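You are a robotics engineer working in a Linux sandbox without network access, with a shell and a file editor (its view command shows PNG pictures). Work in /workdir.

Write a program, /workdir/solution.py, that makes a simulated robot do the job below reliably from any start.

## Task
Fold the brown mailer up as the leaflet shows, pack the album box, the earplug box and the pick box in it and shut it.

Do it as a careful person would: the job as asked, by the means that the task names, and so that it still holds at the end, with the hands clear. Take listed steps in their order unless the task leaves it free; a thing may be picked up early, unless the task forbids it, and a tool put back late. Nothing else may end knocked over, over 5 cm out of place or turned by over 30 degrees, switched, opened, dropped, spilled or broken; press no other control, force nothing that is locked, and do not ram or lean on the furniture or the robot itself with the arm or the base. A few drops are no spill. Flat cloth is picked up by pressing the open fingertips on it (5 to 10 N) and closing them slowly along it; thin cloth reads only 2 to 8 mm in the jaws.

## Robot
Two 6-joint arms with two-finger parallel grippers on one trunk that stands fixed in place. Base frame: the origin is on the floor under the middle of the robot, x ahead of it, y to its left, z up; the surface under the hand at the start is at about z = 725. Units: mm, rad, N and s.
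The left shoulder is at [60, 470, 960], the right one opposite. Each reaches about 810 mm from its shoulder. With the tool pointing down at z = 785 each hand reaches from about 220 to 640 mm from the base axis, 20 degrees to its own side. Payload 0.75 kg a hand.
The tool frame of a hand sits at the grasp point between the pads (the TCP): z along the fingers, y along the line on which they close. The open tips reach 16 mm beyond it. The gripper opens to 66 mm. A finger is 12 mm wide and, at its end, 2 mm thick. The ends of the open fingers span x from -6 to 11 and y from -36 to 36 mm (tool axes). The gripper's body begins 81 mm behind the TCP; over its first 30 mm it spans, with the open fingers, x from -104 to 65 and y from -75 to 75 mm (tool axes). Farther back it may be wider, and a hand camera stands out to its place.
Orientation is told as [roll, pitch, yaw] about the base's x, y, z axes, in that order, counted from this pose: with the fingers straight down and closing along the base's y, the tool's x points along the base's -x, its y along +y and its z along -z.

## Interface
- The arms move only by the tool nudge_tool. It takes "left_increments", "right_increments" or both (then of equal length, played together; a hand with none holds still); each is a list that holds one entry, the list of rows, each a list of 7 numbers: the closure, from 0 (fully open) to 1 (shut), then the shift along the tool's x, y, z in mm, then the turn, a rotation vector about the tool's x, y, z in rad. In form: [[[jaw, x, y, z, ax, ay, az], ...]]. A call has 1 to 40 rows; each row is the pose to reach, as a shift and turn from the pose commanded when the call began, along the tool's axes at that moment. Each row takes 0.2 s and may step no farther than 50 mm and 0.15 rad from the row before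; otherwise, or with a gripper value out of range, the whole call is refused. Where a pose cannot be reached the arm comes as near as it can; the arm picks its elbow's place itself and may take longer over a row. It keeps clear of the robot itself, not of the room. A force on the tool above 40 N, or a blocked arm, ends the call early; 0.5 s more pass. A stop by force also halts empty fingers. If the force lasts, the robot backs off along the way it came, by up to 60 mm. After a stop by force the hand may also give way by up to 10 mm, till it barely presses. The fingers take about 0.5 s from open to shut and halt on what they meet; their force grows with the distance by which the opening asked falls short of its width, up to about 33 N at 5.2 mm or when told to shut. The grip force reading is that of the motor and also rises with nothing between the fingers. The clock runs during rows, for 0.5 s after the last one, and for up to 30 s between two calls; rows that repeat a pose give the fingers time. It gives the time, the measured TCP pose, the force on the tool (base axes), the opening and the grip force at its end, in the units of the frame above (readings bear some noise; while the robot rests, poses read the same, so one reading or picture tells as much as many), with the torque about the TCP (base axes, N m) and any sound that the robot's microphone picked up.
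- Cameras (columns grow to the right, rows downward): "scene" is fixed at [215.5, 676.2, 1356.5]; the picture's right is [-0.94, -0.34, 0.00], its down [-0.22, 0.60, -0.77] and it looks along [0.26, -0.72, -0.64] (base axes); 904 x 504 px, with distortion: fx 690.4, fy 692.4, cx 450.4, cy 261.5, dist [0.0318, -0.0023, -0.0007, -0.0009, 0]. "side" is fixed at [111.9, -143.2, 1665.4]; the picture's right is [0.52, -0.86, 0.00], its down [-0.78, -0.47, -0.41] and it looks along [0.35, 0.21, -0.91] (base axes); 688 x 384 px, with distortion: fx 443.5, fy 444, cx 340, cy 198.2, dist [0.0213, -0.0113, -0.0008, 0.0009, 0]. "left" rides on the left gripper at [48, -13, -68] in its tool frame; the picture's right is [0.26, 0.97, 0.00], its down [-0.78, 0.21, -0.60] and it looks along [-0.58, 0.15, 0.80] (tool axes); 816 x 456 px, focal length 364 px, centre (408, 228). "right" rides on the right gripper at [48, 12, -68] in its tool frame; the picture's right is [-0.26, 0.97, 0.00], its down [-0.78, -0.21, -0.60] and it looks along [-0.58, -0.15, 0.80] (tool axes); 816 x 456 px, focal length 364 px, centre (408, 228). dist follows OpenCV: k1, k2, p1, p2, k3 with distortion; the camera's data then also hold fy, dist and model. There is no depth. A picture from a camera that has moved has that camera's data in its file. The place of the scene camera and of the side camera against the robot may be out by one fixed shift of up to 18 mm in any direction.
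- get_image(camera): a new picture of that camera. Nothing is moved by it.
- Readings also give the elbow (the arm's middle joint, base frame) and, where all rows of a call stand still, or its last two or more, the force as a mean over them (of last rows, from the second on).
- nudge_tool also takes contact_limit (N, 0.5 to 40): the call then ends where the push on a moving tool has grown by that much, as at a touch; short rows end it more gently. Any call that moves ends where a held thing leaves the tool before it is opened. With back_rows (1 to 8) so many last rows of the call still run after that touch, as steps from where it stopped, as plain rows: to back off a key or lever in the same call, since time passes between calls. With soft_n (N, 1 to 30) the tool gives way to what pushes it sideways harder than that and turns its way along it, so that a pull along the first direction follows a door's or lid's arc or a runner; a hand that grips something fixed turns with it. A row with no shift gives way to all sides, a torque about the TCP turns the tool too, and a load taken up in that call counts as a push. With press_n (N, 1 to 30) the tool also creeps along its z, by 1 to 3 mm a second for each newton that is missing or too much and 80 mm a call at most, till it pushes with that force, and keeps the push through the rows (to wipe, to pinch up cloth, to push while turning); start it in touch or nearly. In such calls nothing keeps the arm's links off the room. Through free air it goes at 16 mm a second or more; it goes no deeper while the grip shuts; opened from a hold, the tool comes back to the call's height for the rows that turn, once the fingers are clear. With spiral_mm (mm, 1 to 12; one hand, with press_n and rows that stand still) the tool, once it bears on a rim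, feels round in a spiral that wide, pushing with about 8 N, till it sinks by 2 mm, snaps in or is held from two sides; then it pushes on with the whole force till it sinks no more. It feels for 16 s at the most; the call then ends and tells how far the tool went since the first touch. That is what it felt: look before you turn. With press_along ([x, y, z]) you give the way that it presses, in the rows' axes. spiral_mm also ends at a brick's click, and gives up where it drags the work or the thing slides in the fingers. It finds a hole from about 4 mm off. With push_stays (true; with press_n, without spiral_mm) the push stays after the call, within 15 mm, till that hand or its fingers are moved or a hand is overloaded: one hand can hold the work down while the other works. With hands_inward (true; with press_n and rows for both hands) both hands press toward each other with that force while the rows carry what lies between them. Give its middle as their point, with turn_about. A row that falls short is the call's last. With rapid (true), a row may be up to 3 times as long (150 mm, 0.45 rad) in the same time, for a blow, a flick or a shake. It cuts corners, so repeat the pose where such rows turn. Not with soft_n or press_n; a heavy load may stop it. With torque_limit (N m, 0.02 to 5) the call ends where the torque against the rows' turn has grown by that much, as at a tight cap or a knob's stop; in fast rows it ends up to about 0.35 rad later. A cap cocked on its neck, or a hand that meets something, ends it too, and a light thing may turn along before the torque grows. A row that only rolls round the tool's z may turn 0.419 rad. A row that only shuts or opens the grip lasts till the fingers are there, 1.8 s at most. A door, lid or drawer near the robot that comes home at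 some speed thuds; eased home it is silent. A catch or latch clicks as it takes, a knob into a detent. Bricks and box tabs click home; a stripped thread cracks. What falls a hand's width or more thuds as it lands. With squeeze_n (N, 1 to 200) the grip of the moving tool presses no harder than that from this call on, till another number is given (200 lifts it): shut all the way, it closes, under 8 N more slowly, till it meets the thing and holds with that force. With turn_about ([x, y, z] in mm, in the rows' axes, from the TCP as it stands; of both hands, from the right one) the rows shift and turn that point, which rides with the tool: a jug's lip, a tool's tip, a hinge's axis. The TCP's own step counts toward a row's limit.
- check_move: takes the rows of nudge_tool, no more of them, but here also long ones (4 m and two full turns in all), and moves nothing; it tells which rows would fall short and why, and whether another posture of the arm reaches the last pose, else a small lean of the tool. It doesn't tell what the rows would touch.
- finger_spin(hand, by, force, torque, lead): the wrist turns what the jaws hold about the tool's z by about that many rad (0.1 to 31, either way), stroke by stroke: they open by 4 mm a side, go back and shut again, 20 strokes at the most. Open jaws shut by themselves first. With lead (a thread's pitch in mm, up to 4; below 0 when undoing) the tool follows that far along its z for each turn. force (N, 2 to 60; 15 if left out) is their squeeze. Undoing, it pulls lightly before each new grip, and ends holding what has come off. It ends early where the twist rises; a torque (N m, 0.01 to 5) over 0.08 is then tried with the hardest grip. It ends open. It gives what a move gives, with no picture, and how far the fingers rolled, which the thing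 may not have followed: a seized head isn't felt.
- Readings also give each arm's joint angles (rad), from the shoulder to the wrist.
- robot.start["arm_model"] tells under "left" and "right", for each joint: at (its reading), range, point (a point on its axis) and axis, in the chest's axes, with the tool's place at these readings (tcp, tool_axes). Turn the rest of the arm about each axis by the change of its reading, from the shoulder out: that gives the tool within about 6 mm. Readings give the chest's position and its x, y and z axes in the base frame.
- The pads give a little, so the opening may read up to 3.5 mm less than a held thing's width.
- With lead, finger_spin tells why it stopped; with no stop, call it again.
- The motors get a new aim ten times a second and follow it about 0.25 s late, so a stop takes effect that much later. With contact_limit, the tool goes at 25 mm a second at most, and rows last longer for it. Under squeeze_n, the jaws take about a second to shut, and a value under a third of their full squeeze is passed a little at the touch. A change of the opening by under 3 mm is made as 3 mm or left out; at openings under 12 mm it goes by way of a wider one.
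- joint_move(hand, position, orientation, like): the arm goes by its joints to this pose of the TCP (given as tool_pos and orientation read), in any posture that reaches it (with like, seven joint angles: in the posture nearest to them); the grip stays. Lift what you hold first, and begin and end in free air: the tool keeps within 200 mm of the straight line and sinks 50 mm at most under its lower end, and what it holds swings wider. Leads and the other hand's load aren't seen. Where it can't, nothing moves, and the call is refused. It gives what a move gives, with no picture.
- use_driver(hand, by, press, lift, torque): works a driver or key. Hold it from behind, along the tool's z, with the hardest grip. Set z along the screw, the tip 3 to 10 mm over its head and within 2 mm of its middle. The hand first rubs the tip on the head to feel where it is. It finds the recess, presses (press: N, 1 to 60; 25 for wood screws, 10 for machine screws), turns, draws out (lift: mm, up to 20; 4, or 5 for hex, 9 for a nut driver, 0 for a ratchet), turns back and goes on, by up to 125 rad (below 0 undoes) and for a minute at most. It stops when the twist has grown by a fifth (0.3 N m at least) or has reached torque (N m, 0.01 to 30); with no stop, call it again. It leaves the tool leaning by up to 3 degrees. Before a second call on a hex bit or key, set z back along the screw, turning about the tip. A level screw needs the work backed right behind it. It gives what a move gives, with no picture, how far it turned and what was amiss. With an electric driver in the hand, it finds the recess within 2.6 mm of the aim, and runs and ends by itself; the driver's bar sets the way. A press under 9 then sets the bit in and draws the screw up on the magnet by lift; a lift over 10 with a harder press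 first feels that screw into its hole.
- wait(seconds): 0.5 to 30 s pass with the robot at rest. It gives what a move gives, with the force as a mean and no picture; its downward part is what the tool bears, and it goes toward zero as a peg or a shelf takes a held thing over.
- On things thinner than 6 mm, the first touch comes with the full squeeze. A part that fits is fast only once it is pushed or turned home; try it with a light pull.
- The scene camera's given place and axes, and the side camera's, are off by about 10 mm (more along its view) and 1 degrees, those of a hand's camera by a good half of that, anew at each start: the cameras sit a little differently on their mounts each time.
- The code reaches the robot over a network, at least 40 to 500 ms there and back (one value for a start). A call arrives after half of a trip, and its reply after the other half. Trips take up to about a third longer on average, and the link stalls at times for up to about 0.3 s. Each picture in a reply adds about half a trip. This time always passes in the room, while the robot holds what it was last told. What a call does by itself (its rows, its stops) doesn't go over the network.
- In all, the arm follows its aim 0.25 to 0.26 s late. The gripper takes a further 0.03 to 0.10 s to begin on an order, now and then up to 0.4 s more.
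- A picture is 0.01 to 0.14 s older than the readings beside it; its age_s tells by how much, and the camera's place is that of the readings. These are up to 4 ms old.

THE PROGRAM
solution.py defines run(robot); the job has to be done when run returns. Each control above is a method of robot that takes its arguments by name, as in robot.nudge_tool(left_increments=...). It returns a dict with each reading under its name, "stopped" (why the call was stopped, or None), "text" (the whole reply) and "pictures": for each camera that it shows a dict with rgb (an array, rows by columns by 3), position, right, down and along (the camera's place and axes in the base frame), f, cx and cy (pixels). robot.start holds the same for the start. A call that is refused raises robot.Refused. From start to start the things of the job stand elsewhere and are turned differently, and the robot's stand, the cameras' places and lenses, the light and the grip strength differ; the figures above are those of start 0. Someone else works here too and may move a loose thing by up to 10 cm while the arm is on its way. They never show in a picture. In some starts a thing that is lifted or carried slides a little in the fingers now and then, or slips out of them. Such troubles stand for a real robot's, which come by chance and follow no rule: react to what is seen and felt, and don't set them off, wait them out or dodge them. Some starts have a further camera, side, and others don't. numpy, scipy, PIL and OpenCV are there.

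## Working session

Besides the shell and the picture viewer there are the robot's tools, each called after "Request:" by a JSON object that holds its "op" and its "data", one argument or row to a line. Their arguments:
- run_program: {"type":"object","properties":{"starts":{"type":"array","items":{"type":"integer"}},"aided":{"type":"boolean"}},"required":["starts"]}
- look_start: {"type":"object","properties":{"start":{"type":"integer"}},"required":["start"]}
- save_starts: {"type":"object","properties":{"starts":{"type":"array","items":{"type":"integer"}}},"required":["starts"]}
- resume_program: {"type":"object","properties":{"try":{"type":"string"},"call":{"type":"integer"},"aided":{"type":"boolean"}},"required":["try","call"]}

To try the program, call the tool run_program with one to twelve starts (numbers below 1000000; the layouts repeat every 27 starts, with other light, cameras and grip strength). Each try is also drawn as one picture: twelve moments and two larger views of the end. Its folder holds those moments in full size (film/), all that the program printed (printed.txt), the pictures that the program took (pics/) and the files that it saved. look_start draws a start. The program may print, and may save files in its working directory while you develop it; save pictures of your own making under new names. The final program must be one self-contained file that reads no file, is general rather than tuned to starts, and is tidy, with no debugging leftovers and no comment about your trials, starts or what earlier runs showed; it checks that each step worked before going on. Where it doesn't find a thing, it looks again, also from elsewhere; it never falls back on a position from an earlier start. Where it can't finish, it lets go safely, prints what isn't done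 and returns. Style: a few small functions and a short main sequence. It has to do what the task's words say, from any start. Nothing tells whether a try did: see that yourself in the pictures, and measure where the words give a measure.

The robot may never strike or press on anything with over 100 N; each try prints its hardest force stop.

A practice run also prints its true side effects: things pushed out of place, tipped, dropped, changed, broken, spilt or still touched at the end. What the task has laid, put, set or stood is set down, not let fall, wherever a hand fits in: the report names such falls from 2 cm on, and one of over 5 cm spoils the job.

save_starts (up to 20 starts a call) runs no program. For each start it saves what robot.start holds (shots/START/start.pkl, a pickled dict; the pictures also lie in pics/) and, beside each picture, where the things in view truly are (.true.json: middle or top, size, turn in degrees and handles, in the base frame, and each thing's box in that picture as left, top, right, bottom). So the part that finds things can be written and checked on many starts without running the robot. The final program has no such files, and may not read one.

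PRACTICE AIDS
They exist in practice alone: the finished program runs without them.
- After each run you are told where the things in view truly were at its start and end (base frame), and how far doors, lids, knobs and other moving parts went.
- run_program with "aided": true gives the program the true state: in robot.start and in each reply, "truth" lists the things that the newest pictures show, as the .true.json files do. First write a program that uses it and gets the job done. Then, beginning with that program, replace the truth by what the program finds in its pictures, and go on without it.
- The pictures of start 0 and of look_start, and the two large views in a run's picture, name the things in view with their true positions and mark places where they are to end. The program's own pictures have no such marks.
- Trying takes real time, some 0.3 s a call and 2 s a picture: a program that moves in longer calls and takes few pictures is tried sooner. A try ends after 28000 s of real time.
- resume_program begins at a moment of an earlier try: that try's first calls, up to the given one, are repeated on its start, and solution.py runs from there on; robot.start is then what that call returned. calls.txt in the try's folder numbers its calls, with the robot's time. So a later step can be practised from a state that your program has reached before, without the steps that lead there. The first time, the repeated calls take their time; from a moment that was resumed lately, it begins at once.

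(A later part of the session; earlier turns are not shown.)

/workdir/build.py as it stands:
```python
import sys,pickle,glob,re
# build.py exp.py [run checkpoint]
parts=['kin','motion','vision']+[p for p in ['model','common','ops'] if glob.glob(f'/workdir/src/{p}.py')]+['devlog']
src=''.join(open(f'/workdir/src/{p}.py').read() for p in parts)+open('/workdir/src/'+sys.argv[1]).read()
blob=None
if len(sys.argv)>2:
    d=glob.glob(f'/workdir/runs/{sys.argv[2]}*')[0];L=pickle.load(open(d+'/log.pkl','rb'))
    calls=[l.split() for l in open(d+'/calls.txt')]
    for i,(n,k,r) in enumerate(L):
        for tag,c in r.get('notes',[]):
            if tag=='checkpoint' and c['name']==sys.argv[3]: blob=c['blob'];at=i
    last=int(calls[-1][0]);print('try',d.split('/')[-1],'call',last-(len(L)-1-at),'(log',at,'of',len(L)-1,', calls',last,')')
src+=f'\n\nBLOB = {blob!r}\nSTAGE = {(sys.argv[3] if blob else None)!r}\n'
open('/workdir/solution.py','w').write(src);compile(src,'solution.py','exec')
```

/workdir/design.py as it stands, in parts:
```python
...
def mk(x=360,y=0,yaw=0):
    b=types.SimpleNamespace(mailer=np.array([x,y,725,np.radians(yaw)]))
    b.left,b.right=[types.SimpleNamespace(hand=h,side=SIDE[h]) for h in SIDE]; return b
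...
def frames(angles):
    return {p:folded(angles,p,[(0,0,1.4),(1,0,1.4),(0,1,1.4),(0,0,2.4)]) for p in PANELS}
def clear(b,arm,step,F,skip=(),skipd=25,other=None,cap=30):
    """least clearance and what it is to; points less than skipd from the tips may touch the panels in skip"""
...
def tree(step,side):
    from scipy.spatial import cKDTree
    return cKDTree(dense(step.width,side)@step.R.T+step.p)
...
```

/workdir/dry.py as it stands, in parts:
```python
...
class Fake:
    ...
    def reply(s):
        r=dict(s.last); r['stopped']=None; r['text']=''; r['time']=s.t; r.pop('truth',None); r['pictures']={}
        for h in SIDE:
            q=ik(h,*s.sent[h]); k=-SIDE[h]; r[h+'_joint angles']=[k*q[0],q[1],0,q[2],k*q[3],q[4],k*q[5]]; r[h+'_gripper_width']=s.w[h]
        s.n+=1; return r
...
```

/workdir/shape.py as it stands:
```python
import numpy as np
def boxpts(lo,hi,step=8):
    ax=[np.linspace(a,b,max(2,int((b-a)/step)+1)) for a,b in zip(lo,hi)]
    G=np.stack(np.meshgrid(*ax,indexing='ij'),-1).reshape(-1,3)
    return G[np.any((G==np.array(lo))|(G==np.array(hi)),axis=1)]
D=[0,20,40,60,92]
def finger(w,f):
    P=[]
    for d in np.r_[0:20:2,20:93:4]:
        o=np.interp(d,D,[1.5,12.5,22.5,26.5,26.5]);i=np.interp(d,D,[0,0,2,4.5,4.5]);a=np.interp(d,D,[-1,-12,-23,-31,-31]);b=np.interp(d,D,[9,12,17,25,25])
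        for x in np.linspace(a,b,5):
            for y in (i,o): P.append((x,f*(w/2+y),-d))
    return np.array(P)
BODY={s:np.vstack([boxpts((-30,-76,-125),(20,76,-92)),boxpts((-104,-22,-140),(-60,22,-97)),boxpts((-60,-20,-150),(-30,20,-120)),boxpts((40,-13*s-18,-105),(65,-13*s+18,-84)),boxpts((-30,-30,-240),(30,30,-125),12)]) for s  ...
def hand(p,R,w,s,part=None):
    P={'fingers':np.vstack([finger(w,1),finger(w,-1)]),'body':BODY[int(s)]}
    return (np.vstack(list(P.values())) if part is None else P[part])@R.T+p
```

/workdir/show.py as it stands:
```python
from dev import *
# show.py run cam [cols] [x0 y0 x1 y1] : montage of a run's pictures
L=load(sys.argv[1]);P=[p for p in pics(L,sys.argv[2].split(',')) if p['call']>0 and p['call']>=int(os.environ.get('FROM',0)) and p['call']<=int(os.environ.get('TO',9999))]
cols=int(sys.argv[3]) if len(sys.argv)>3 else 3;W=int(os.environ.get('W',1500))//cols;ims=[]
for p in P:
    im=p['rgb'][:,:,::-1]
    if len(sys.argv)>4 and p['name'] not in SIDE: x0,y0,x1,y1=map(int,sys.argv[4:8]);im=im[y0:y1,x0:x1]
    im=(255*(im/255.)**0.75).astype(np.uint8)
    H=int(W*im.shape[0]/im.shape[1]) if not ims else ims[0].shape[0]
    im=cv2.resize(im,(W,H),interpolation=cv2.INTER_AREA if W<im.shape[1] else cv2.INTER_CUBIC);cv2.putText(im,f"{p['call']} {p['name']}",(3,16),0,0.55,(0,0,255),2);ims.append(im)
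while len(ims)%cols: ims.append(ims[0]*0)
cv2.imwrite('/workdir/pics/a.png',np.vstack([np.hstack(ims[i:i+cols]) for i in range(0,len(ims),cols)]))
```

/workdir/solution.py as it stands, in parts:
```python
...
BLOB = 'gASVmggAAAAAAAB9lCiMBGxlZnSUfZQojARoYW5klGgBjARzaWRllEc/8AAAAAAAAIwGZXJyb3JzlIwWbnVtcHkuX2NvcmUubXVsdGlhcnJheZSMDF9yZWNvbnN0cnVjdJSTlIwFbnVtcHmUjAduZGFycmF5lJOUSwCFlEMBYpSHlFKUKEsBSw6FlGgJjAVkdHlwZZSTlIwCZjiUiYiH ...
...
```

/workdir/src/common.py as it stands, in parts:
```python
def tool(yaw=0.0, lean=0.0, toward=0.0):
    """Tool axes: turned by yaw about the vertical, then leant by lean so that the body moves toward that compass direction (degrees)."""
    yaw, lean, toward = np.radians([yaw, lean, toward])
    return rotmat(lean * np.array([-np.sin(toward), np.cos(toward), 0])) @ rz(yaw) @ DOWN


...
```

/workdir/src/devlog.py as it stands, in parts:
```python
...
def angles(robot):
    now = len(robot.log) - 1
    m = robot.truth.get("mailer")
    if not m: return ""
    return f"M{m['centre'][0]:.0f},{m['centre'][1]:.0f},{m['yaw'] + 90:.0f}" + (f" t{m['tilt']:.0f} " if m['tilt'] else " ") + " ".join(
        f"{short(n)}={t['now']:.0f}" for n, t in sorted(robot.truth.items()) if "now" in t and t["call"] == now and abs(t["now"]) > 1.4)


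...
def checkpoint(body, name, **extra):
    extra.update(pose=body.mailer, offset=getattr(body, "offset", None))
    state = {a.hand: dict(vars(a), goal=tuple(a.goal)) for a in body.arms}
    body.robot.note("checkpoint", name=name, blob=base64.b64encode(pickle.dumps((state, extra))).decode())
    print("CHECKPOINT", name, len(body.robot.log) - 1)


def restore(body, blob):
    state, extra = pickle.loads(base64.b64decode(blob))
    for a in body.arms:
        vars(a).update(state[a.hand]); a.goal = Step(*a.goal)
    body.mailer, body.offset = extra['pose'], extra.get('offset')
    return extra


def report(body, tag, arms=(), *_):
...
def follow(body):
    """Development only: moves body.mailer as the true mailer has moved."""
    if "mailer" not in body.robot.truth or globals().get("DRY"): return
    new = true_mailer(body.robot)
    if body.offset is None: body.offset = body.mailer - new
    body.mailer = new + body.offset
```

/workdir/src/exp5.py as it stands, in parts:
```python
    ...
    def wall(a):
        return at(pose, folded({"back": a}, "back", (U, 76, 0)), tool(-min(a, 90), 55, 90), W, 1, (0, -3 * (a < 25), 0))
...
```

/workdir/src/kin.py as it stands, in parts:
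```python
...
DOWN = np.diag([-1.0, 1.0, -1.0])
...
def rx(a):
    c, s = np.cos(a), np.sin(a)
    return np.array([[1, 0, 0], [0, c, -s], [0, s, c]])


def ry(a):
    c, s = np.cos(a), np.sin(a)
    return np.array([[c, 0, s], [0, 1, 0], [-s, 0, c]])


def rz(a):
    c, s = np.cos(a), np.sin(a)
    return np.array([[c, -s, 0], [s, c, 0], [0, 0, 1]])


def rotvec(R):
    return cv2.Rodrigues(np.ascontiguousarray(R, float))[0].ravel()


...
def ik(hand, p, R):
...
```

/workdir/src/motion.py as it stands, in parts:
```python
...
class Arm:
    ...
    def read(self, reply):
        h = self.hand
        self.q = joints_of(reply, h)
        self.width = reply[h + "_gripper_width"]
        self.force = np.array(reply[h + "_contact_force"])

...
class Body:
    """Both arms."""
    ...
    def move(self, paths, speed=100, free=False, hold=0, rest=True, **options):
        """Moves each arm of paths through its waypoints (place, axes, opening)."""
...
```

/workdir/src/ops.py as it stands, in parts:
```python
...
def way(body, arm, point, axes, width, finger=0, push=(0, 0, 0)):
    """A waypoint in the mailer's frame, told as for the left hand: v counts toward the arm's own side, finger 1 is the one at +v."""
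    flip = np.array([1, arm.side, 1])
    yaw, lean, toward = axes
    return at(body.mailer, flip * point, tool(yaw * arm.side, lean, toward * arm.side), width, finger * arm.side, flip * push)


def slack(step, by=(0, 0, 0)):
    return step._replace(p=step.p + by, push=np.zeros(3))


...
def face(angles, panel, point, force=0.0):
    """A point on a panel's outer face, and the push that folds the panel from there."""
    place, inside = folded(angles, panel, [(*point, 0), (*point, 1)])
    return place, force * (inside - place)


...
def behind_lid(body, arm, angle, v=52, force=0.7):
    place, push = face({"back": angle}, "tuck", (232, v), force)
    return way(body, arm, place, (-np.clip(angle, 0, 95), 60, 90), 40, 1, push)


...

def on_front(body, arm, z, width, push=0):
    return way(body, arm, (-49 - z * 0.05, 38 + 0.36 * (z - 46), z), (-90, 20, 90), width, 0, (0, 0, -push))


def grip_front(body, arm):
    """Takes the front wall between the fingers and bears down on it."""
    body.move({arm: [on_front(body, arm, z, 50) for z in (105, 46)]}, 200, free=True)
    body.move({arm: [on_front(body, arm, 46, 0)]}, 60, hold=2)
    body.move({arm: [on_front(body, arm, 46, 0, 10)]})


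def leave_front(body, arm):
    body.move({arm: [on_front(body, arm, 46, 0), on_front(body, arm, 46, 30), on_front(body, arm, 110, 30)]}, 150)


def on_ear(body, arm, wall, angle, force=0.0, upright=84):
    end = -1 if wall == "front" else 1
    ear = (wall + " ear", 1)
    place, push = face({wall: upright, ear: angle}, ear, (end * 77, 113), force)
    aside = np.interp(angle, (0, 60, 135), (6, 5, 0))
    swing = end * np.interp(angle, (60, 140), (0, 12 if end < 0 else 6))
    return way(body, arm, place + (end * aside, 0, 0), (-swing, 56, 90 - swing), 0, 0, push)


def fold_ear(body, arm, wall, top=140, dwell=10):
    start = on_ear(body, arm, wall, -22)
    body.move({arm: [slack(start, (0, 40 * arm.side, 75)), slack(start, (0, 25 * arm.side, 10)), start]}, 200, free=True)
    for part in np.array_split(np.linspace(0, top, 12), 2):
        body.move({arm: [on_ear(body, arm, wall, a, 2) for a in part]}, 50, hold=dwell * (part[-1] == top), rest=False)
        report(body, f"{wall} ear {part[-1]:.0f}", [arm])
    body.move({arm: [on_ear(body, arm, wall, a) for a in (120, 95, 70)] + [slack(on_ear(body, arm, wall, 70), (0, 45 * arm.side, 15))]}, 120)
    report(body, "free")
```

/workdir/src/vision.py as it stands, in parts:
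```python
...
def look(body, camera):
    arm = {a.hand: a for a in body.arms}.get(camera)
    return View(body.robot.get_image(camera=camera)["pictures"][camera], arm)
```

```bash
cd /workdir; python3 - <<'EOF'
s=open('src/ops.py').read()
s=s[:s.index("def on_front")]+'''def on_front(body, arm, z, width, push=0):
    return way(body, arm, (-50.5, 36 + 0.45 * (z - 48), z), (-90, 26, 90), width, 0, (0, 0, -push))


def grip_front(body, arm):
    """Takes the front wall between the fingers and bears down on it."""
    body.move({arm: [on_front(body, arm, z, 50) for z in (105, 48)]}, 200, free=True)
    body.move({arm: [on_front(body, arm, 48, 0)]}, 60, hold=2)
    body.move({arm: [on_front(body, arm, 48, 0, 12)]})


def leave_front(body, arm):
    body.move({arm: [on_front(body, arm, 48, 0)]})
    body.move({arm: [on_front(body, arm, 48, 30), on_front(body, arm, 48, 31), on_front(body, arm, 110, 30)]}, 150)


def on_ear(body, arm, wall, angle, force=0.0):
    ear = (wall + " ear", 1)
    if wall == "front":
        place, push = face({wall: 90, ear: angle}, ear, (-80, 114), force)
        return way(body, arm, place - (np.interp(angle, (0, 60, 135), (6, 5, 0)), 0, 0), (5, 56, 98), 0, 0, push)
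    place, push = face({wall: 80 + 6 * force * np.cos(np.radians(angle)), ear: angle}, ear, (80, 114), force)
    return way(body, arm, place + (np.interp(angle, (0, 60, 135), (4, 3, 0)), 0, 0), (-60, 60, np.interp(angle, (0, 90), (95, 110))), 0, 0, push)


def fold_ear(body, arm, wall, top=136, dwell=12):
    start = on_ear(body, arm, wall, -22)
    body.move({arm: [slack(start, (0, 70 * arm.side, 50)), slack(start, (0, 30 * arm.side, 10)), start]}, 200, free=True)
    for part in np.array_split(np.linspace(0, top, 12), 2):
        body.move({arm: [on_ear(body, arm, wall, a, 2) for a in part]}, 50, hold=dwell * (part[-1] == top), rest=False)
        report(body, f"{wall} ear {part[-1]:.0f}", [arm])
    body.move({arm: [on_ear(body, arm, wall, a) for a in (120, 95, 70)] + [slack(on_ear(body, arm, wall, 70), (0, 55 * arm.side, 20))]}, 120)
    report(body, "free")


def side_angles(outer, rolled):
    top = min(0.75 * rolled, 90)
    return {("outer", 1): outer, ("top", 1): top, ("inner", 1): rolled - top}


def under_side(body, arm, angle, force=0.0):
    place, push = face(side_angles(angle, min(angle, 12) * force), ("inner", 1), (-15, 208), force)
    return way(body, arm, place, (-180, 53, 90), 56, -1, push)


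def raise_side(body, arm, holder):
    """The holder lifts the mailer so that a finger gets under the side wall's end; that finger swings the wall up."""
    held, turn = holder.goal, rz(body.mailer[3]) @ rx(np.radians(6) * arm.side) @ rz(-body.mailer[3])
    body.move({holder: [slack(held), slack(held, (0, 0, 16))._replace(R=turn @ held.R)],
               arm: [way(body, arm, (-15, 250, z), (-180, 53, 90), 56, -1) for z in (50, 5)]}, 150)
    report(body, "lifted", [holder])
    body.move({arm: [way(body, arm, (-15, 208, 4), (-180, 53, 90), 56, -1)]}, 100)
    body.move({holder: [slack(held), held], arm: [under_side(body, arm, a) for a in (6, 10)]}, 60, rest=False)
    report(body, "under", body.arms)
    for part in np.array_split(np.linspace(20, 88, 8), 2):
        body.move({arm: [under_side(body, arm, a, 1) for a in part]}, 100, rest=False)
        report(body, f"side {part[-1]:.0f}", [arm])


def rolling(body, arm, outer, rolled, force=2.0):
    """The inward finger on the inner wall, the other one outside of the outer wall."""
    place, push = face(side_angles(outer, rolled), ("inner", 1), (-15, 208), force)
    lean = np.interp(rolled, (0, 45, 90, 135, 180), (56, 42, 25, 14, 4))
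    width = np.clip((88 - place[1]) / np.cos(np.radians(lean)), 0, 64) if rolled > 80 else 62
    return way(body, arm, place, (-180, lean, 90), width, 1, push)
'''
open('src/ops.py','w').write(s)
EOF
cat > d1.py <<'EOF'
from design import *
b=mk(362);L,R=b.left,b.right
HS=on_front(b,R,48,3);H=tree(HS,-1);A0={'back':80,'front':89,('back ear',1):90,('front ear',1):90}
print('H',clear(b,R,HS,frames({**A0,**{(k[0],-1):v for k,v in side_angles(90,180).items()}}),skip=['front'],skipd=50))
for w in('back','front'):
  for a in (-22,0,45,90,120,136):
    A={'back':80+12*np.cos(np.radians(a))*(w=='back'),'front':89,('back ear',1):85,(w+' ear',1):max(a,0)+a/14};c,k=clear(b,L,on_ear(b,L,w,a,2*(a>=0)),frames(A),skip=[(w+' ear',1)],skipd=200,other=H);print(w,a,round(c),k,end='; ')
  print()
for a in (0,30,60,88): c,k=clear(b,L,under_side(b,L,a,1),frames({**A0,**side_angles(a,min(a,12))}),skip=[('inner',1)],skipd=40,other=H);print('side',a,round(c),k,end='; ')
print()
for o,r in ((45,0),(70,10),(90,12),(90,45),(90,70),(90,90),(90,115),(90,135),(90,160),(90,178)):
    s=rolling(b,L,o,r);F=frames({**A0,**side_angles(o,r)});c,k=clear(b,L,s,F,skip=[('inner',1)],skipd=12,other=H);print('roll',o,r,round(c),k,'w',round(s.width),(s.p-b.mailer[:3]).round(),clear(b,L,s,{k:v for k,v in F.items() if k in('lid',('wing',1),'front','back')},other=H))
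EOF
python3 d1.py
```

```text
H (np.float64(9.906128357629811), 'Rinner')
back -22 19 Linner; back 0 16 Lwing; back 45 21 Linner; back 90 22 Lfrontear; back 120 16 Lfrontear; back 136 13 Lwing; 
front -22 20 Linner; front 0 20 Linner; front 45 18 Linner; front 90 17 Lbackear; front 120 9 Lwing; front 136 3 Lwing; 
side 0 8 table; side 30 22 Linner; side 60 30 Linner; side 88 18 hand; 
roll 45 0 3 Linner w 62 [-19. 190.  63.] (np.float64(39.37635000626733), 'table')
roll 70 10 3 Linner w 62 [-19. 137.  96.] (np.float64(57.95746561966118), 'straight')
roll 90 12 9 Linner w 62 [-19.  93. 101.] (np.float64(38.586217164831744), 'Lwing')
roll 90 45 9 Louter w 62 [-19.  70.  92.] (np.float64(26.530995459298982), 'Lwing')
roll 90 70 -4 Louter w 62 [-19.  60.  78.] (np.float64(2.2426662089566363), 'j5')
roll 90 90 1 hand w 64 [-19.  59.  63.] (np.float64(1.1635114470502401), 'hand')
roll 90 115 0 hand w 58 [-19.  61.  45.] (np.float64(-0.49544889230541145), 'hand')
roll 90 135 4 Louter w 47 [-19.  65.  35.] (np.float64(8.517730889171947), 'hand')
roll 90 160 3 Linner w 29 [-19.  74.  27.] (np.float64(5.323609599829423), 'front')
roll 90 178 -10 Linner w 15 [-19.  81.  25.] (np.float64(4.04637487148865), 'front')
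```

```bash
cd /workdir; cat > d2.py <<'EOF'
from design import *
b=mk(362);L,R=b.left,b.right
def J(s): return np.degrees(ik('left',s.p-16*s.R[:,2],s.R)).round()
for a in (0,45,88): print('side',a,J(under_side(b,L,a,1)))
for o,r in ((45,0),(90,12),(90,45),(90,70),(90,90),(90,135),(90,178)): print('roll',o,r,J(rolling(b,L,o,r)))
print('ear',J(on_ear(b,L,'back',90)),J(on_ear(b,L,'front',90)),'front',J(on_front(b,L,48,0)))
for y in (-180,-135,-90,0,90,135): print(y,J(way(b,L,(0,80,30),(y,0,0),0)))
EOF
python3 d2.py
```

```text
side 0 [ -21.   36.  129.  -99.   49. -109.]
side 45 [ -28.   19.  127.  -89.   45. -134.]
side 88 [ -40.   21.  116.  -86.   38. -150.]
roll 45 0 [ -20.   30.  131.  -96.   52. -114.]
roll 90 12 [ -36.   25.  121.  -94.   40. -135.]
roll 90 45 [ -42.   26.  113.  -73.   31. -160.]
roll 90 70 [-46.  28. 106. -49.  30. 174.]
roll 90 90 [-49.  31. 101. -32.  32. 156.]
roll 90 135 [-51.  36.  95. -14.  39. 139.]
roll 90 178 [-53.  39.  90.  -4.  47. 130.]
ear [ -39.   39.  121. -140.   43.  155.] [ -39.   38.  121. -123.   43.   72.] front [-54.  33. 102. -34.  28.  64.]
-180 [-53.  42.  83.   0.  55. 127.]
-135 [-53.  43.  82.   0.  55.  82.]
-90 [-53.  43.  81.   0.  56.  37.]
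0 [-52.  43.  81.   0.  56. -52.]
90 [ -52.   42.   83.    0.   55. -142.]
135 [-52.  42.  83.   0.  55. 173.]
```

```bash
cd /workdir; python3 - <<'EOF'
s=open('src/ops.py').read()
s=s.replace("(-50.5, 36 + 0.45 * (z - 48), z), (-90, 26, 90)","(-50.5, 36 + 0.6 * (z - 50), z), (-90, 33, 90)").replace("48, 0","50, 0").replace("(105, 48)","(105, 50)").replace("48, 3","50, 3")
s=s.replace("(-180, 53, 90), 56, -1","(0, 53, 90), 56, 1")
s=s[:s.index("def rolling")]+'''def leaning(out, back):
    """The axes of a hand that closes along v and leans to its own side and toward the robot by these angles."""
    yaw, _, _ = 0, 0, 0
    R = rx(-np.radians(out)) @ ry(-np.radians(back))
    lean, toward = np.degrees(np.arccos(R[2, 2])), np.degrees(np.arctan2(R[1, 2], R[0, 2]))
    rest = tool(0, lean, toward) @ DOWN
    return np.degrees(rotvec(rest.T @ R)[2]), lean, toward


def rolling(body, arm, outer, rolled, force=2.0):
    """The inward finger on the inner wall, the other one outside of the outer wall."""
    place, push = face(side_angles(outer, rolled), ("inner", 1), (-8, np.interp(rolled, (10, 70, 110, 160), (208, 200, 200, 204))), force)
    out = np.interp(rolled, (0, 45, 90, 135, 180), (56, 42, 25, 12, 2))
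    width = np.clip((90 - place[1]) / np.cos(np.radians(out)), 0, 64) + np.interp(rolled, (60, 90, 150), (64, 6, 0))
    return way(body, arm, place, leaning(out, np.interp(rolled, (0, 45), (10, 20))), min(width, 64), -1, push)
'''
open('src/ops.py','w').write(s)
EOF
cat > d1.py <<'EOF'
from design import *
b=mk(362);L,R=b.left,b.right
HS=on_front(b,R,50,3);H=tree(HS,-1);A0={'back':82,'front':89,('back ear',1):90,('front ear',1):90}
def f(c): return f'{c[0]:.0f}{c[1]}'
print('H',f(clear(b,R,HS,frames({**A0,**{(k[0],-1):v for k,v in side_angles(90,180).items()}}),skip=['front'],skipd=50)))
for a in (0,30,60,88): print('side',a,f(clear(b,L,under_side(b,L,a,1),frames({**A0,**side_angles(a,min(a,12))}),skip=[('inner',1)],skipd=40,other=H)),end='; ')
print()
for o,r in ((45,0),(70,10),(90,12),(90,45),(90,70),(90,90),(90,115),(90,135),(90,160),(90,178)):
    s=rolling(b,L,o,r);F=frames({**A0,**side_angles(o,r)});print('roll',o,r,f(clear(b,L,s,F,skip=[('inner',1)],skipd=12,other=H)),'w',round(s.width),(s.p-b.mailer[:3]).round(),f(clear(b,L,s,{k:v for k,v in F.items() if k in('lid',('wing',1),'front','back')},other=H)),s.R[:,1].round(2))
EOF
python3 d1.py
```

```text
H 6Rinner
side 0 8table; side 30 22Linner; side 60 30Linner; side 88 36hand; 
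roll 45 0 -3Linner w 64 [ -4. 191.  63.] 37table [ 0.    0.56 -0.83]
roll 70 10 -2Linner w 64 [ -4. 138.  96.] 48straight [ 0.   0.6 -0.8]
roll 90 12 7Linner w 64 [ -4.  94. 101.] 39straight [ 0.    0.61 -0.79]
roll 90 45 10Linner w 64 [-4. 75. 89.] 13straight [ 0.    0.74 -0.67]
roll 90 70 -5straight w 64 [-4. 69. 75.] -5straight [ 0.    0.84 -0.54]
roll 90 90 7straight w 63 [-4. 67. 65.] 7straight [ 0.    0.91 -0.42]
roll 90 115 8Linner w 56 [-4. 67. 51.] 19hand [ 0.    0.95 -0.31]
roll 90 135 6Linner w 46 [-4. 69. 41.] 11lid [ 0.    0.98 -0.21]
roll 90 160 3Linner w 30 [-4. 75. 33.] 7front [ 0.    0.99 -0.11]
roll 90 178 -9Linner w 17 [-4. 82. 31.] 5front [ 0.    1.   -0.04]
```

```bash
cd /workdir; python3 - <<'EOF'
s=open('src/ops.py').read()
s=s.replace("out = np.interp(rolled, (0, 45, 90, 135, 180), (56, 42, 25, 12, 2))","out = np.interp(rolled, (0, 12, 45, 90, 135, 180), (56, 48, 30, 18, 10, 2))")
s=s.replace("np.interp(rolled, (0, 45), (10, 20))","np.interp(rolled, (0, 45, 80, 110), (0, 5, 14, 20))").replace("    yaw, _, _ = 0, 0, 0\n","")
open('src/ops.py','w').write(s)
EOF
python3 d1.py | tail -10
cat > src/exp10.py <<'EOF'


def main(robot):
    body = Body(robot); L, R = body.arms
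    restore(body, BLOB); follow(body)
    body.move({R: [R.goal._replace(width=30.0, push=np.zeros(3))]}); body.move({R: [on_front(body, R, 50, 30)]}); body.move({R: [on_front(body, R, 50, 0)]}, hold=2); body.move({R: [on_front(body, R, 50, 0, 12)]})
    follow(body)
    fold_ear(body, L, "back")
    fold_ear(body, L, "front")
    follow(body)
    checkpoint(body, "ears")
    body.move({L: [slack(L.goal, (0, 70, 30))]}, 200)
    raise_side(body, L, R)
    look(body, "scene")
    body.move({L: [under_side(body, L, a) for a in (70, 45)] + [slack(under_side(body, L, 45), (0, 45, 0))]}, 150); report(body, "free")
    checkpoint(body, "side")
    s = rolling(body, L, 40, 0, 0)
    body.move({L: [slack(s, (0, 45, -5)), s]}, 150)
    for path in ([(50, 3), (70, 10), (90, 12)], [(90, 30), (90, 45), (90, 60)], [(90, 75), (90, 90), (90, 105)], [(90, 120), (90, 135), (90, 150)], [(90, 165), (90, 178)]):
        body.move({L: [rolling(body, L, *x) for x in path]}, 60, rest=False); report(body, f"roll {path[-1]}", [L]); print(L.width, body.reply.get("sound"), body.reply["text"][-100:] if "click" in body.reply["text"] else "")
        look(body, "scene")
    checkpoint(body, "rolled")
EOF
python3 build.py exp10.py 022 gripped; V=1 python3 dry.py
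```

```text
roll 45 0 3Linner w 64 [ -4. 190.  62.] 38table [-0.    0.56 -0.83]
roll 70 10 -2Linner w 64 [ -4. 139.  97.] 53straight [ 0.    0.65 -0.76]
roll 90 12 7Linner w 64 [ -4.  95. 102.] 44Lwing [ 0.    0.67 -0.74]
roll 90 45 10Linner w 64 [-4. 78. 94.] 32straight [ 0.    0.87 -0.5 ]
roll 90 70 12Linner w 64 [-4. 71. 80.] 24hand [ 0.    0.92 -0.4 ]
roll 90 90 11Louter w 61 [-4. 67. 68.] 15hand [ 0.    0.95 -0.31]
roll 90 115 8Linner w 55 [-4. 67. 53.] 11hand [-0.    0.97 -0.23]
roll 90 135 6Linner w 46 [-4. 69. 42.] 12lid [ 0.    0.98 -0.17]
roll 90 160 3Linner w 30 [-4. 75. 33.] 7front [ 0.   1.  -0.1]
roll 90 178 -9Linner w 17 [-4. 82. 31.] 5front [ 0.    1.   -0.04]
try 022_start21 call 162 (log 11 of 20 , calls 171 )
6 back ear 62; 7 back ear 136; 8 free; 10 front ear 62; 11 front ear 136; 12 free; 14 lifted; 16 under; 17 side 49; 18 side 88; 19 free; 21 roll (90, 12); 64.0002 None 
22 roll (90, 60); 64.0002 None 
23 roll (90, 105); 57.90774 None 
24 roll (90, 150); 36.20892 None 
25 roll (90, 178); 16.51386 None 

time 74 calls 25
!! hands 24:29
```

Request:
{"op": "resume_program", "data": {
  "try": "022_start21",
  "call": 162,
  "aided": true
}}

```text
start 21: the program ran to its end; ended at 527 s after 31 calls; force stops 0; side effects: mailer front is still touched; mailer left side is still touched; mailer left inner is still touched; picture: runs/023_start21/film.png
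truly, at the start (base frame, mm): brown mailer middle [347.0, 9.0, 726.0], turned -91.0 degrees; album box middle [275.0, 307.0, 733.0], turned 87.0 degrees; brown mailer inside top [351.0, 9.0, 728.0], turned -91.0 degrees; earplug box middle [574.0, -264.0, 733.0], turned 62.0 degrees; pick box middle [545.0, 206.0, 733.0], turned 86.0 degrees; brown mailer right outer wall middle [345.0, -110.0, 726.0], turned to -0.0 degrees (shut 90.0, open 0.0); brown mailer right wall top middle [344.0, -149.0, 726.0], turned to -0.0 degrees (shut 90.0, open 0.0); brown mailer right front ear middle [262.0, -90.0, 726.0], turned to -0.0 degrees (shut 90.0, open 0.0); brown mailer right back ear middle [428.0, -94.0, 726.0], turned to 0.0 degrees (shut 90.0, open 0.0); brown mailer right inner wall middle [343.0, -187.0, 726.0], turned to -0.0 degrees (shut 90.0, open 0.0); brown mailer front wall middle [263.0, 11.0, 726.0], turned to 0.0 degrees (shut 90.0, open 0.0); brown mailer back wall middle [432.0, 7.0, 726.0], turned to -0.0 degrees (shut 90.0, open 0.0); brown mailer right lid wing middle [511.0, -93.0, 726.0], turned to 0.0 degrees (shut 90.0, open 0.0); brown mailer left inner wall middle [352.0, 205.0, 726.0], turned to -0.0 degrees (shut 90.0, open 0.0); brown mailer lid middle [515.0, 5.0, 726.0], turned to -0.0 degrees (shut 90.0, open 0.0); brown mailer left wall top middle [351.0, 167.0, 726.0], turned to -0.0 degrees (shut 90.0, open 0.0)
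truly, at the end (base frame, mm): brown mailer middle [365.0, 0.0, 726.0], turned -93.0 degrees; album box middle [275.0, 307.0, 733.0], turned 87.0 degrees; brown mailer inside top [369.0, 0.0, 728.0], turned -93.0 degrees; earplug box middle [574.0, -264.0, 733.0], turned 62.0 degrees; pick box middle [545.0, 206.0, 733.0], turned 86.0 degrees; brown mailer left inner wall middle [368.0, 67.0, 764.0], turned to 66.8 degrees (shut 90.0, open 0.0); brown mailer left outer wall middle [369.0, 84.0, 762.0], turned to 89.2 degrees (shut 90.0, open 0.0); brown mailer left wall top middle [369.0, 81.0, 797.0], turned to 96.1 degrees (shut 90.0, open 0.0); brown mailer left front ear middle [342.0, 82.0, 760.0], turned to 89.4 degrees (shut 90.0, open 0.0); brown mailer front wall middle [317.0, 3.0, 762.0], turned to 91.0 degrees (shut 90.0, open 0.0); brown mailer left back ear middle [415.0, 78.0, 767.0], turned to 89.0 degrees (shut 90.0, open 0.0); brown mailer right front ear middle [308.0, -98.0, 760.0], turned to -10.3 degrees (shut 90.0, open 0.0); brown mailer back wall middle [431.0, -3.0, 758.0], turned to 61.8 degrees (shut 90.0, open 0.0); brown mailer right outer wall middle [359.0, -118.0, 727.0], turned to 0.6 degrees (shut 90.0, open 0.0); brown mailer left lid wing middle [468.0, 93.0, 832.0], turned to -0.4 degrees (shut 90.0, open 0.0); brown mailer right back ear middle [425.0, -104.0, 756.0], turned to -1.1 degrees (shut 90.0, open 0.0)
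truly, parts that move: brown mailer right outer wall turns from 90 (shut) to 0 (open) degrees: -0 at the start, -0 to 2.7 on the way, 0.6 at the end; brown mailer right wall top turns from 90 (shut) to 0 (open) degrees: -0 at the start, -0 to 1.3 on the way, 1.1 at the end; brown mailer right front ear turns from 90 (shut) to 0 (open) degrees: -0 at the start, -10.4 to -0 on the way, -10.3 at the end; brown mailer right back ear turns from 90 (shut) to 0 (open) degrees: 0 at the start, -1.4 to 0 on the way, -1.1 at the end; brown mailer right inner wall turns from 90 (shut) to 0 (open) degrees: -0 at the start, -0 to -0 on the way, -0 at the end; brown mailer front wall turns from 90 (shut) to 0 (open) degrees: 0 at the start, 0 to 91.8 on the way, 91 at the end; brown mailer back wall turns from 90 (shut) to 0 (open) degrees: -0 at the start, -0 to 87.6 on the way, 61.8 at the end; brown mailer right lid wing turns from 90 (shut) to 0 (open) degrees: 0 at the start, 0 to 0.1 on the way, 0.1 at the end
6 back ear 62: l(22,94,37) e(-3,-3,2) | M365,1,-2 back=88 front=90 Lbe=76 Lfe=-4 Ltop=4 lid=8 Rfe=-10
7 back ear 136: l(35,56,40) e(-1,-1,1) | M365,1,-2 back=61 front=90 Lbe=135 Lfe=-4 Ltop=4 lid=8 Rfe=-10
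8 free: | M365,1,-2 back=61 front=90 Lbe=75 Lfe=-4 Ltop=4 Rfe=-10
10 front ear 62: l(-26,97,33) e(-1,-0,1) | M365,0,-2 back=61 front=90 Lbe=75 Lfe=67 Ltop=4 Rfe=-10
11 front ear 136: l(-29,53,33) e(-4,-4,0) | M365,0,-2 back=61 front=89 Lbe=75 Lfe=156 Ltop=4 Rfe=-10
12 free: | M365,0,-2 back=61 front=89 Lbe=75 Lfe=88 Ltop=4 Rfe=-10
CHECKPOINT ears 12
14 lifted: r(-50,-35,64) e(-0,-1,-2) | M364,6,-2 t7 back=61 front=86 Lbe=75 Lfe=88 Ltop=4 Rfe=-10 Rout=3
16 under: l(-15,190,45) e(-0,0,1) r(-49,-35,50) e(1,-1,0) | M364,-1,-3 back=62 front=92 Lbe=75 Lfe=88 Lin=4 Lout=9 Ltop=7 Rfe=-10
17 side 49: l(-16,139,125) e(-1,-1,2) | M364,-1,-3 back=62 front=92 Lbe=75 Lfe=88 Lin=6 Lout=49 Ltop=10 Rfe=-10
18 side 88: l(-16,61,147) e(-1,0,-1) | M364,-1,-3 back=62 front=92 Lbe=88 Lfe=89 Lin=6 Lout=87 Ltop=10 Rfe=-10
20 free: | M364,0,-3 back=62 front=92 Lfe=88 Lout=42 Ltop=4 lid=8 Rfe=-10
CHECKPOINT side 20
22 roll (90, 12): l(-11,93,101) e(-3,-2,-1) | M365,0,-3 back=62 front=91 Lbe=90 Lfe=90 Lin=7 Lout=90 Ltop=10 Rfe=-10
63.6 None 
24 roll (90, 60): l(-8,70,86) e(-0,-3,1) | M365,0,-3 back=62 front=91 Lbe=90 Lfe=90 Lin=13 Lout=90 Ltop=49 lid=8 Rfe=-10
63.7 None 
26 roll (90, 105): l(-7,66,59) e(1,-0,1) | M365,0,-3 back=62 front=91 Lbe=89 Lfe=89 Lin=30 Lout=89 Ltop=75 lid=8 Rfe=-10
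57.7 None 
28 roll (90, 150): l(-6,74,34) e(2,2,-0) | M365,0,-3 back=62 front=91 Lbe=89 Lfe=89 Lin=55 Lout=89 Ltop=95 Rfe=-10
35.9 None 
30 roll (90, 178): l(-6,77,34) e(2,-5,4) | M365,0,-3 back=62 front=91 Lbe=89 Lfe=89 Lin=66 Lout=89 Ltop=96 Rfe=-10
20.2 None 
CHECKPOINT rolled 31
```

```bash
cd /workdir; python3 show.py 023 scene 3 300 60 620 340
cat > src/exp11.py <<'EOF'


def say(body, tag):
    report(body, tag); print("  w", body.left.width, body.reply["left_finger_force"], [t for t in body.reply["text"].split("\n") if "sound" in t or "click" in t], [k for k in body.reply if "sound" in k or "heard" in k])


def main(robot):
    body = Body(robot); L, R = body.arms
    restore(body, BLOB); follow(body)
    s = way(body, L, (-4, 79.5, 30), leaning(2, 20), 0)
    body.move({L: [s]}, 30, hold=3); say(body, "squeezed")
    look(body, "left")
    body.move({L: [s._replace(width=30.0)]}, 60); say(body, "open")
    body.move({L: [slack(s._replace(width=30.0), (-30, 5, 90))]}, 150); say(body, "up")
    look(body, "left"); look(body, "scene")
    checkpoint(body, "clicked")
    for a in (50, 70, 90, 100, 60):
        t = behind_lid(body, L, a + 5, 52, 0)
        if a == 50:
            body.move({L: [slack(L.goal, (40, 130, 60)), slack(behind_lid(body, L, 60, 52, 0), (0, 70, 0))]}, 200)
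            body.move({L: [behind_lid(body, L, 60, 52, 0)]}, 100)
        else:
            body.move({L: [t]}, 60); report(body, f"lid {a}", [L])
EOF
python3 build.py exp11.py 023 rolled; V=1 python3 dry.py
```

```text
try 023_start21 call 193 (log 31 of 31 , calls 193 )
1 squeezed;   w 0.0 0.1 [] []
2 open;   w 30.0003 0.1 [] []
3 up;   w 30.0003 0.1 [] []
6 lid 70; 7 lid 90; 8 lid 100; 9 lid 60; 
time 29 calls 9
!! hands 3:14
```

View /workdir/pics/a.png

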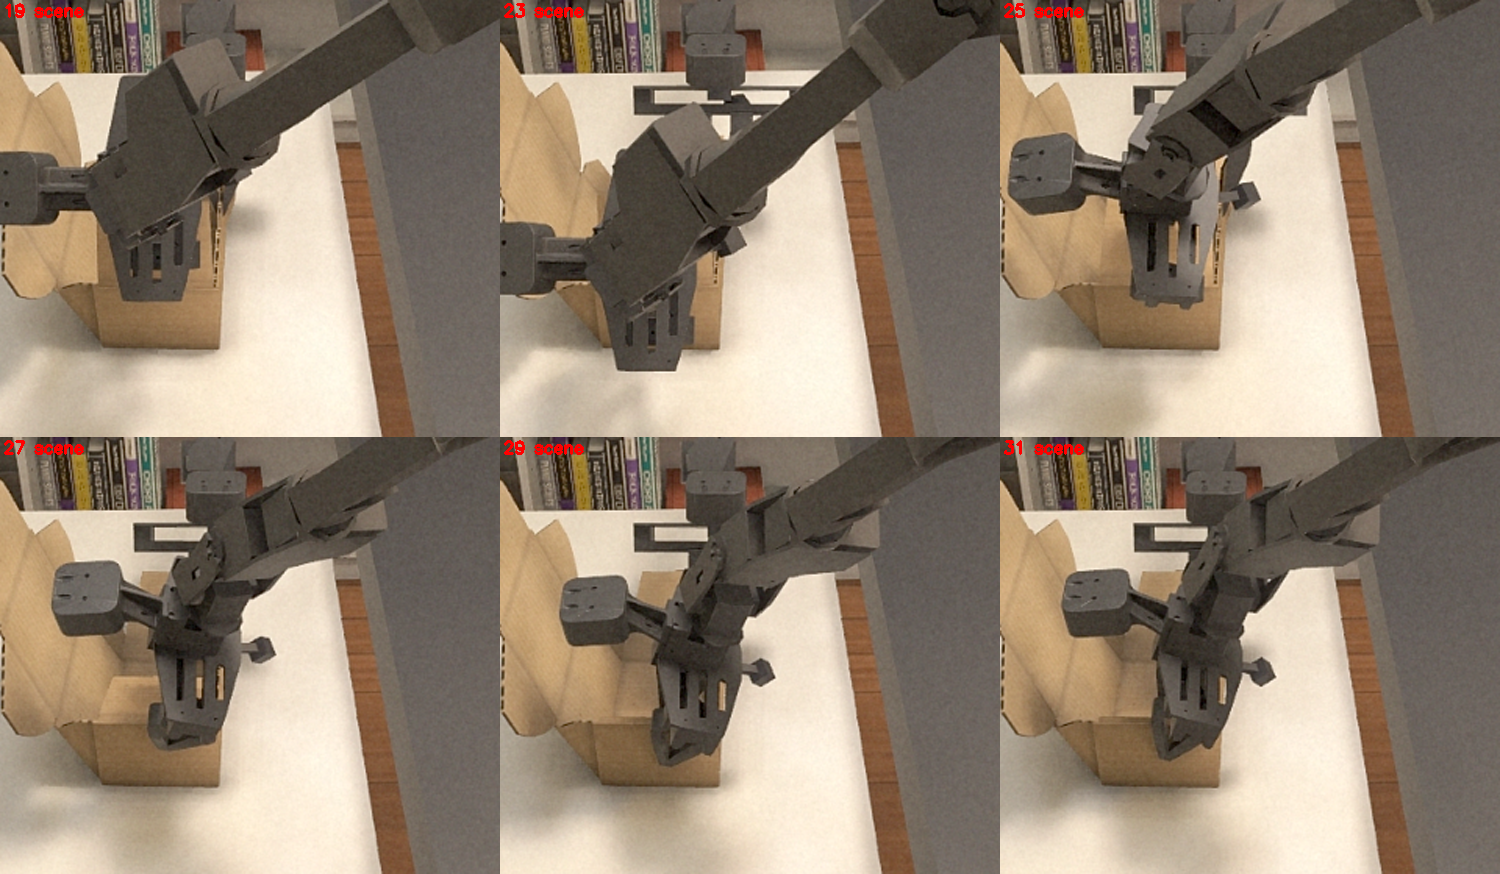

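Request:
{"op": "resume_program", "data": {
  "try": "023_start21",
  "call": 193,
  "aided": true
}}

```text
start 21: the program ran to its end; ended at 557 s after 12 calls; force stops 0; side effects: mailer front is still touched; mailer flap is still touched; picture: runs/024_start21/film.png
truly, at the start (base frame, mm): brown mailer middle [347.0, 9.0, 726.0], turned -91.0 degrees; album box middle [275.0, 307.0, 733.0], turned 87.0 degrees; brown mailer inside top [351.0, 9.0, 728.0], turned -91.0 degrees; earplug box middle [574.0, -264.0, 733.0], turned 62.0 degrees; pick box middle [545.0, 206.0, 733.0], turned 86.0 degrees; brown mailer right outer wall middle [345.0, -110.0, 726.0], turned to -0.0 degrees (shut 90.0, open 0.0); brown mailer right wall top middle [344.0, -149.0, 726.0], turned to -0.0 degrees (shut 90.0, open 0.0); brown mailer right front ear middle [262.0, -90.0, 726.0], turned to -0.0 degrees (shut 90.0, open 0.0); brown mailer right back ear middle [428.0, -94.0, 726.0], turned to 0.0 degrees (shut 90.0, open 0.0); brown mailer right inner wall middle [343.0, -187.0, 726.0], turned to -0.0 degrees (shut 90.0, open 0.0); brown mailer front wall middle [263.0, 11.0, 726.0], turned to 0.0 degrees (shut 90.0, open 0.0); brown mailer back wall middle [432.0, 7.0, 726.0], turned to -0.0 degrees (shut 90.0, open 0.0); brown mailer right lid wing middle [511.0, -93.0, 726.0], turned to 0.0 degrees (shut 90.0, open 0.0); brown mailer left inner wall middle [352.0, 205.0, 726.0], turned to -0.0 degrees (shut 90.0, open 0.0); brown mailer lid middle [515.0, 5.0, 726.0], turned to -0.0 degrees (shut 90.0, open 0.0); brown mailer left wall top middle [351.0, 167.0, 726.0], turned to -0.0 degrees (shut 90.0, open 0.0)
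truly, at the end (base frame, mm): brown mailer middle [363.0, 4.0, 726.0], turned -91.0 degrees; album box middle [275.0, 307.0, 733.0], turned 87.0 degrees; brown mailer inside top [367.0, 4.0, 728.0], turned -91.0 degrees; earplug box middle [574.0, -264.0, 733.0], turned 62.0 degrees; pick box middle [545.0, 206.0, 733.0], turned 86.0 degrees; brown mailer front wall middle [314.0, 5.0, 762.0], turned to 90.0 degrees (shut 90.0, open 0.0); brown mailer tuck flap middle [462.0, 2.0, 917.0], turned to 1.3 degrees (shut 90.0, open 0.0); brown mailer right front ear middle [308.0, -96.0, 760.0], turned to -10.2 degrees (shut 90.0, open 0.0); brown mailer lid middle [446.0, 2.0, 840.0], turned to 7.7 degrees (shut 90.0, open 0.0); brown mailer left lid wing middle [449.0, 100.0, 838.0], turned to -1.4 degrees (shut 90.0, open 0.0); brown mailer right outer wall middle [361.0, -115.0, 727.0], turned to 0.8 degrees (shut 90.0, open 0.0); brown mailer back wall middle [424.0, 3.0, 760.0], turned to 70.0 degrees (shut 90.0, open 0.0); brown mailer left front ear middle [337.0, 85.0, 760.0], turned to 87.6 degrees (shut 90.0, open 0.0); brown mailer right back ear middle [422.0, -99.0, 758.0], turned to -1.1 degrees (shut 90.0, open 0.0); brown mailer right wall top middle [360.0, -154.0, 728.0], turned to 1.0 degrees (shut 90.0, open 0.0); brown mailer right lid wing middle [445.0, -95.0, 838.0], turned to -1.4 degrees (shut 90.0, open 0.0)
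truly, parts that move: brown mailer right outer wall turns from 90 (shut) to 0 (open) degrees: -0 at the start, -0 to 2.7 on the way, 0.8 at the end; brown mailer right wall top turns from 90 (shut) to 0 (open) degrees: -0 at the start, -0 to 1.3 on the way, 1 at the end; brown mailer right front ear turns from 90 (shut) to 0 (open) degrees: -0 at the start, -10.3 to -0 on the way, -10.2 at the end; brown mailer right back ear turns from 90 (shut) to 0 (open) degrees: 0 at the start, -1.3 to 0 on the way, -1.1 at the end; brown mailer right inner wall turns from 90 (shut) to 0 (open) degrees: -0 at the start, -0 to -0 on the way, -0 at the end; brown mailer front wall turns from 90 (shut) to 0 (open) degrees: 0 at the start, 0 to 92.7 on the way, 90 at the end; brown mailer back wall turns from 90 (shut) to 0 (open) degrees: -0 at the start, -0 to 88.6 on the way, 70 at the end; brown mailer right lid wing turns from 90 (shut) to 0 (open) degrees: 0 at the start, -2.4 to 0.1 on the way, -1.4 at the end
1 squeezed: | M366,0,-4 back=62 front=91 Lbe=89 Lfe=89 Lin=70 Lout=89 Ltop=94 Rfe=-10
  w 19.6 29.6 [] []
3 open: | M366,0,-4 back=62 front=91 Lbe=89 Lfe=89 Lin=65 Lout=89 Ltop=94 Rfe=-10
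  w 30.7 0.4 [] []
4 up: | M366,0,-3 back=62 front=91 Lbe=75 Lfe=88 Lin=38 Lout=51 Ltop=54 Rfe=-10
  w 30.6 0.1 [] []
CHECKPOINT clicked 6
9 lid 70: l(80,50,183) e(1,1,1) | M366,1,-3 back=71 front=91 Lfe=88 Lin=38 lid=8 Rfe=-10
10 lid 90: l(17,54,184) e(2,1,1) | M366,1,-3 t2 back=88 front=92 Lfe=88 Lin=38 lid=10 Rfe=-10
11 lid 100: l(-4,59,184) e(13,6,7) | M363,4,-1 t4 back=89 front=93 Lfe=88 Lin=38 Lwing=-3 lid=12 Rfe=-10 Rwing=-2 tuck=3
12 lid 60: l(108,47,175) e(-2,-1,1) | M363,4,-1 back=70 front=90 Lfe=88 lid=8 Rfe=-10
```

```bash
cd /workdir; cat > src/exp11.py <<'EOF'


def say(body, tag):
    report(body, tag, [body.left]); print("  w", body.left.width, body.reply["left_finger_force"], [t for t in body.reply["text"].split("\n") if "sound" in t or "click" in t], [k for k in body.reply if "sound" in k or "heard" in k])


def main(robot):
    body = Body(robot); L, R = body.arms
    restore(body, BLOB); follow(body)
    def g(z, w, v=None): return way(body, L, (0, 85 - w / 2 if v is None else v, z), leaning(0, 16), w)
    body.move({L: [g(32, 28), g(10, 36)]}, 40); say(body, "low")
    body.move({L: [g(10, 24), g(10, 9), g(10, 0, 80)]}, 20, hold=3); say(body, "squeezed")
    if L.width > 13:
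        body.move({L: [g(20, 0, 80)]}, 20, hold=3); say(body, "raised")
    look(body, "left")
    body.move({L: [g(12, 30, 80)]}, 60); say(body, "open")
    body.move({L: [slack(g(12, 30, 80), (-26, 0, 90))]}, 150); say(body, "up")
    look(body, "left"); look(body, "scene")
    checkpoint(body, "clicked")
EOF
python3 build.py exp11.py 023 rolled; python3 dry.py | tail -2
```

```text
try 023_start21 call 193 (log 31 of 31 , calls 193 )
time 11 calls 4
!! hands 1:26 4:7
```

Request:
{"op": "resume_program", "data": {
  "try": "023_start21",
  "call": 193,
  "aided": true
}}

```text
start 21: the program ran to its end; ended at 539 s after 7 calls; force stops 0; side effects: mailer front is still touched; picture: runs/025_start21/film.png
truly, at the start (base frame, mm): brown mailer middle [347.0, 9.0, 726.0], turned -91.0 degrees; album box middle [275.0, 307.0, 733.0], turned 87.0 degrees; brown mailer inside top [351.0, 9.0, 728.0], turned -91.0 degrees; earplug box middle [574.0, -264.0, 733.0], turned 62.0 degrees; pick box middle [545.0, 206.0, 733.0], turned 86.0 degrees; brown mailer right outer wall middle [345.0, -110.0, 726.0], turned to -0.0 degrees (shut 90.0, open 0.0); brown mailer right wall top middle [344.0, -149.0, 726.0], turned to -0.0 degrees (shut 90.0, open 0.0); brown mailer right front ear middle [262.0, -90.0, 726.0], turned to -0.0 degrees (shut 90.0, open 0.0); brown mailer right back ear middle [428.0, -94.0, 726.0], turned to 0.0 degrees (shut 90.0, open 0.0); brown mailer right inner wall middle [343.0, -187.0, 726.0], turned to -0.0 degrees (shut 90.0, open 0.0); brown mailer front wall middle [263.0, 11.0, 726.0], turned to 0.0 degrees (shut 90.0, open 0.0); brown mailer back wall middle [432.0, 7.0, 726.0], turned to -0.0 degrees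 (shut 90.0, open 0.0); brown mailer right lid wing middle [511.0, -93.0, 726.0], turned to 0.0 degrees (shut 90.0, open 0.0); brown mailer left inner wall middle [352.0, 205.0, 726.0], turned to -0.0 degrees (shut 90.0, open 0.0); brown mailer lid middle [515.0, 5.0, 726.0], turned to -0.0 degrees (shut 90.0, open 0.0); brown mailer left wall top middle [351.0, 167.0, 726.0], turned to -0.0 degrees (shut 90.0, open 0.0)
truly, at the end (base frame, mm): brown mailer middle [366.0, 0.0, 727.0], turned -93.0 degrees; album box middle [275.0, 307.0, 733.0], turned 87.0 degrees; brown mailer inside top [370.0, 0.0, 728.0], turned -93.0 degrees; earplug box middle [574.0, -264.0, 733.0], turned 62.0 degrees; pick box middle [545.0, 206.0, 733.0], turned 86.0 degrees; brown mailer front wall middle [317.0, 3.0, 762.0], turned to 90.9 degrees (shut 90.0, open 0.0); brown mailer left wall top middle [370.0, 80.0, 799.0], turned to 69.5 degrees (shut 90.0, open 0.0); brown mailer right front ear middle [308.0, -98.0, 760.0], turned to -10.3 degrees (shut 90.0, open 0.0); brown mailer left inner wall middle [370.0, 76.0, 765.0], turned to 109.1 degrees (shut 90.0, open 0.0); brown mailer left front ear middle [344.0, 82.0, 760.0], turned to 89.5 degrees (shut 90.0, open 0.0); brown mailer left outer wall middle [371.0, 83.0, 762.0], turned to 89.9 degrees (shut 90.0, open 0.0); brown mailer left back ear middle [416.0, 77.0, 767.0], turned to 89.4 degrees (shut 90.0, open 0.0); brown mailer right outer wall middle [359.0, -119.0, 727.0], turned to 0.6 degrees (shut 90.0, open 0.0); brown mailer back wall middle [432.0, -4.0, 758.0], turned to 61.8 degrees (shut 90.0, open 0.0); brown mailer left lid wing middle [470.0, 92.0, 833.0], turned to -0.4 degrees (shut 90.0, open 0.0);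 brown mailer right back ear middle [425.0, -105.0, 756.0], turned to -1.1 degrees (shut 90.0, open 0.0)
truly, parts that move: brown mailer right outer wall turns from 90 (shut) to 0 (open) degrees: -0 at the start, -0 to 0.6 on the way, 0.6 at the end; brown mailer right wall top turns from 90 (shut) to 0 (open) degrees: -0 at the start, -0 to -0 on the way, -0 at the end; brown mailer right front ear turns from 90 (shut) to 0 (open) degrees: -0 at the start, -10.3 to -0 on the way, -10.3 at the end; brown mailer right back ear turns from 90 (shut) to 0 (open) degrees: 0 at the start, -1.1 to 0 on the way, -1.1 at the end; brown mailer right inner wall turns from 90 (shut) to 0 (open) degrees: -0 at the start, -0 to -0 on the way, -0 at the end; brown mailer front wall turns from 90 (shut) to 0 (open) degrees: 0 at the start, 0 to 91.1 on the way, 90.9 at the end; brown mailer back wall turns from 90 (shut) to 0 (open) degrees: -0 at the start, -0 to 61.8 on the way, 61.8 at the end; brown mailer right lid wing turns from 90 (shut) to 0 (open) degrees: 0 at the start, 0 to 0 on the way, 0 at the end
1 low: l(3,70,12) e(3,3,2) | M365,0,-3 back=62 front=91 Lbe=90 Lfe=90 Lin=59 Lout=90 Ltop=98 Rfe=-10
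  w 35.2 2.5 [] []
2 squeezed: l(5,82,12) e(5,2,2) | M366,0,-3 back=62 front=91 Lbe=89 Lfe=90 Lin=109 Lout=90 Ltop=71 Rfe=-10
  w 8.1 32.0 [] []
4 open: l(0,77,14) e(0,-3,2) | M366,0,-3 back=62 front=91 Lbe=89 Lfe=90 Lin=109 Lout=90 Ltop=70 Rfe=-10
  w 30.2 0.1 [] []
5 up: l(-26,77,103) e(0,-1,1) | M366,0,-3 back=62 front=91 Lbe=89 Lfe=90 Lin=109 Lout=90 Ltop=70 Rfe=-10
  w 30.2 0.0 [] []
CHECKPOINT clicked 7
```

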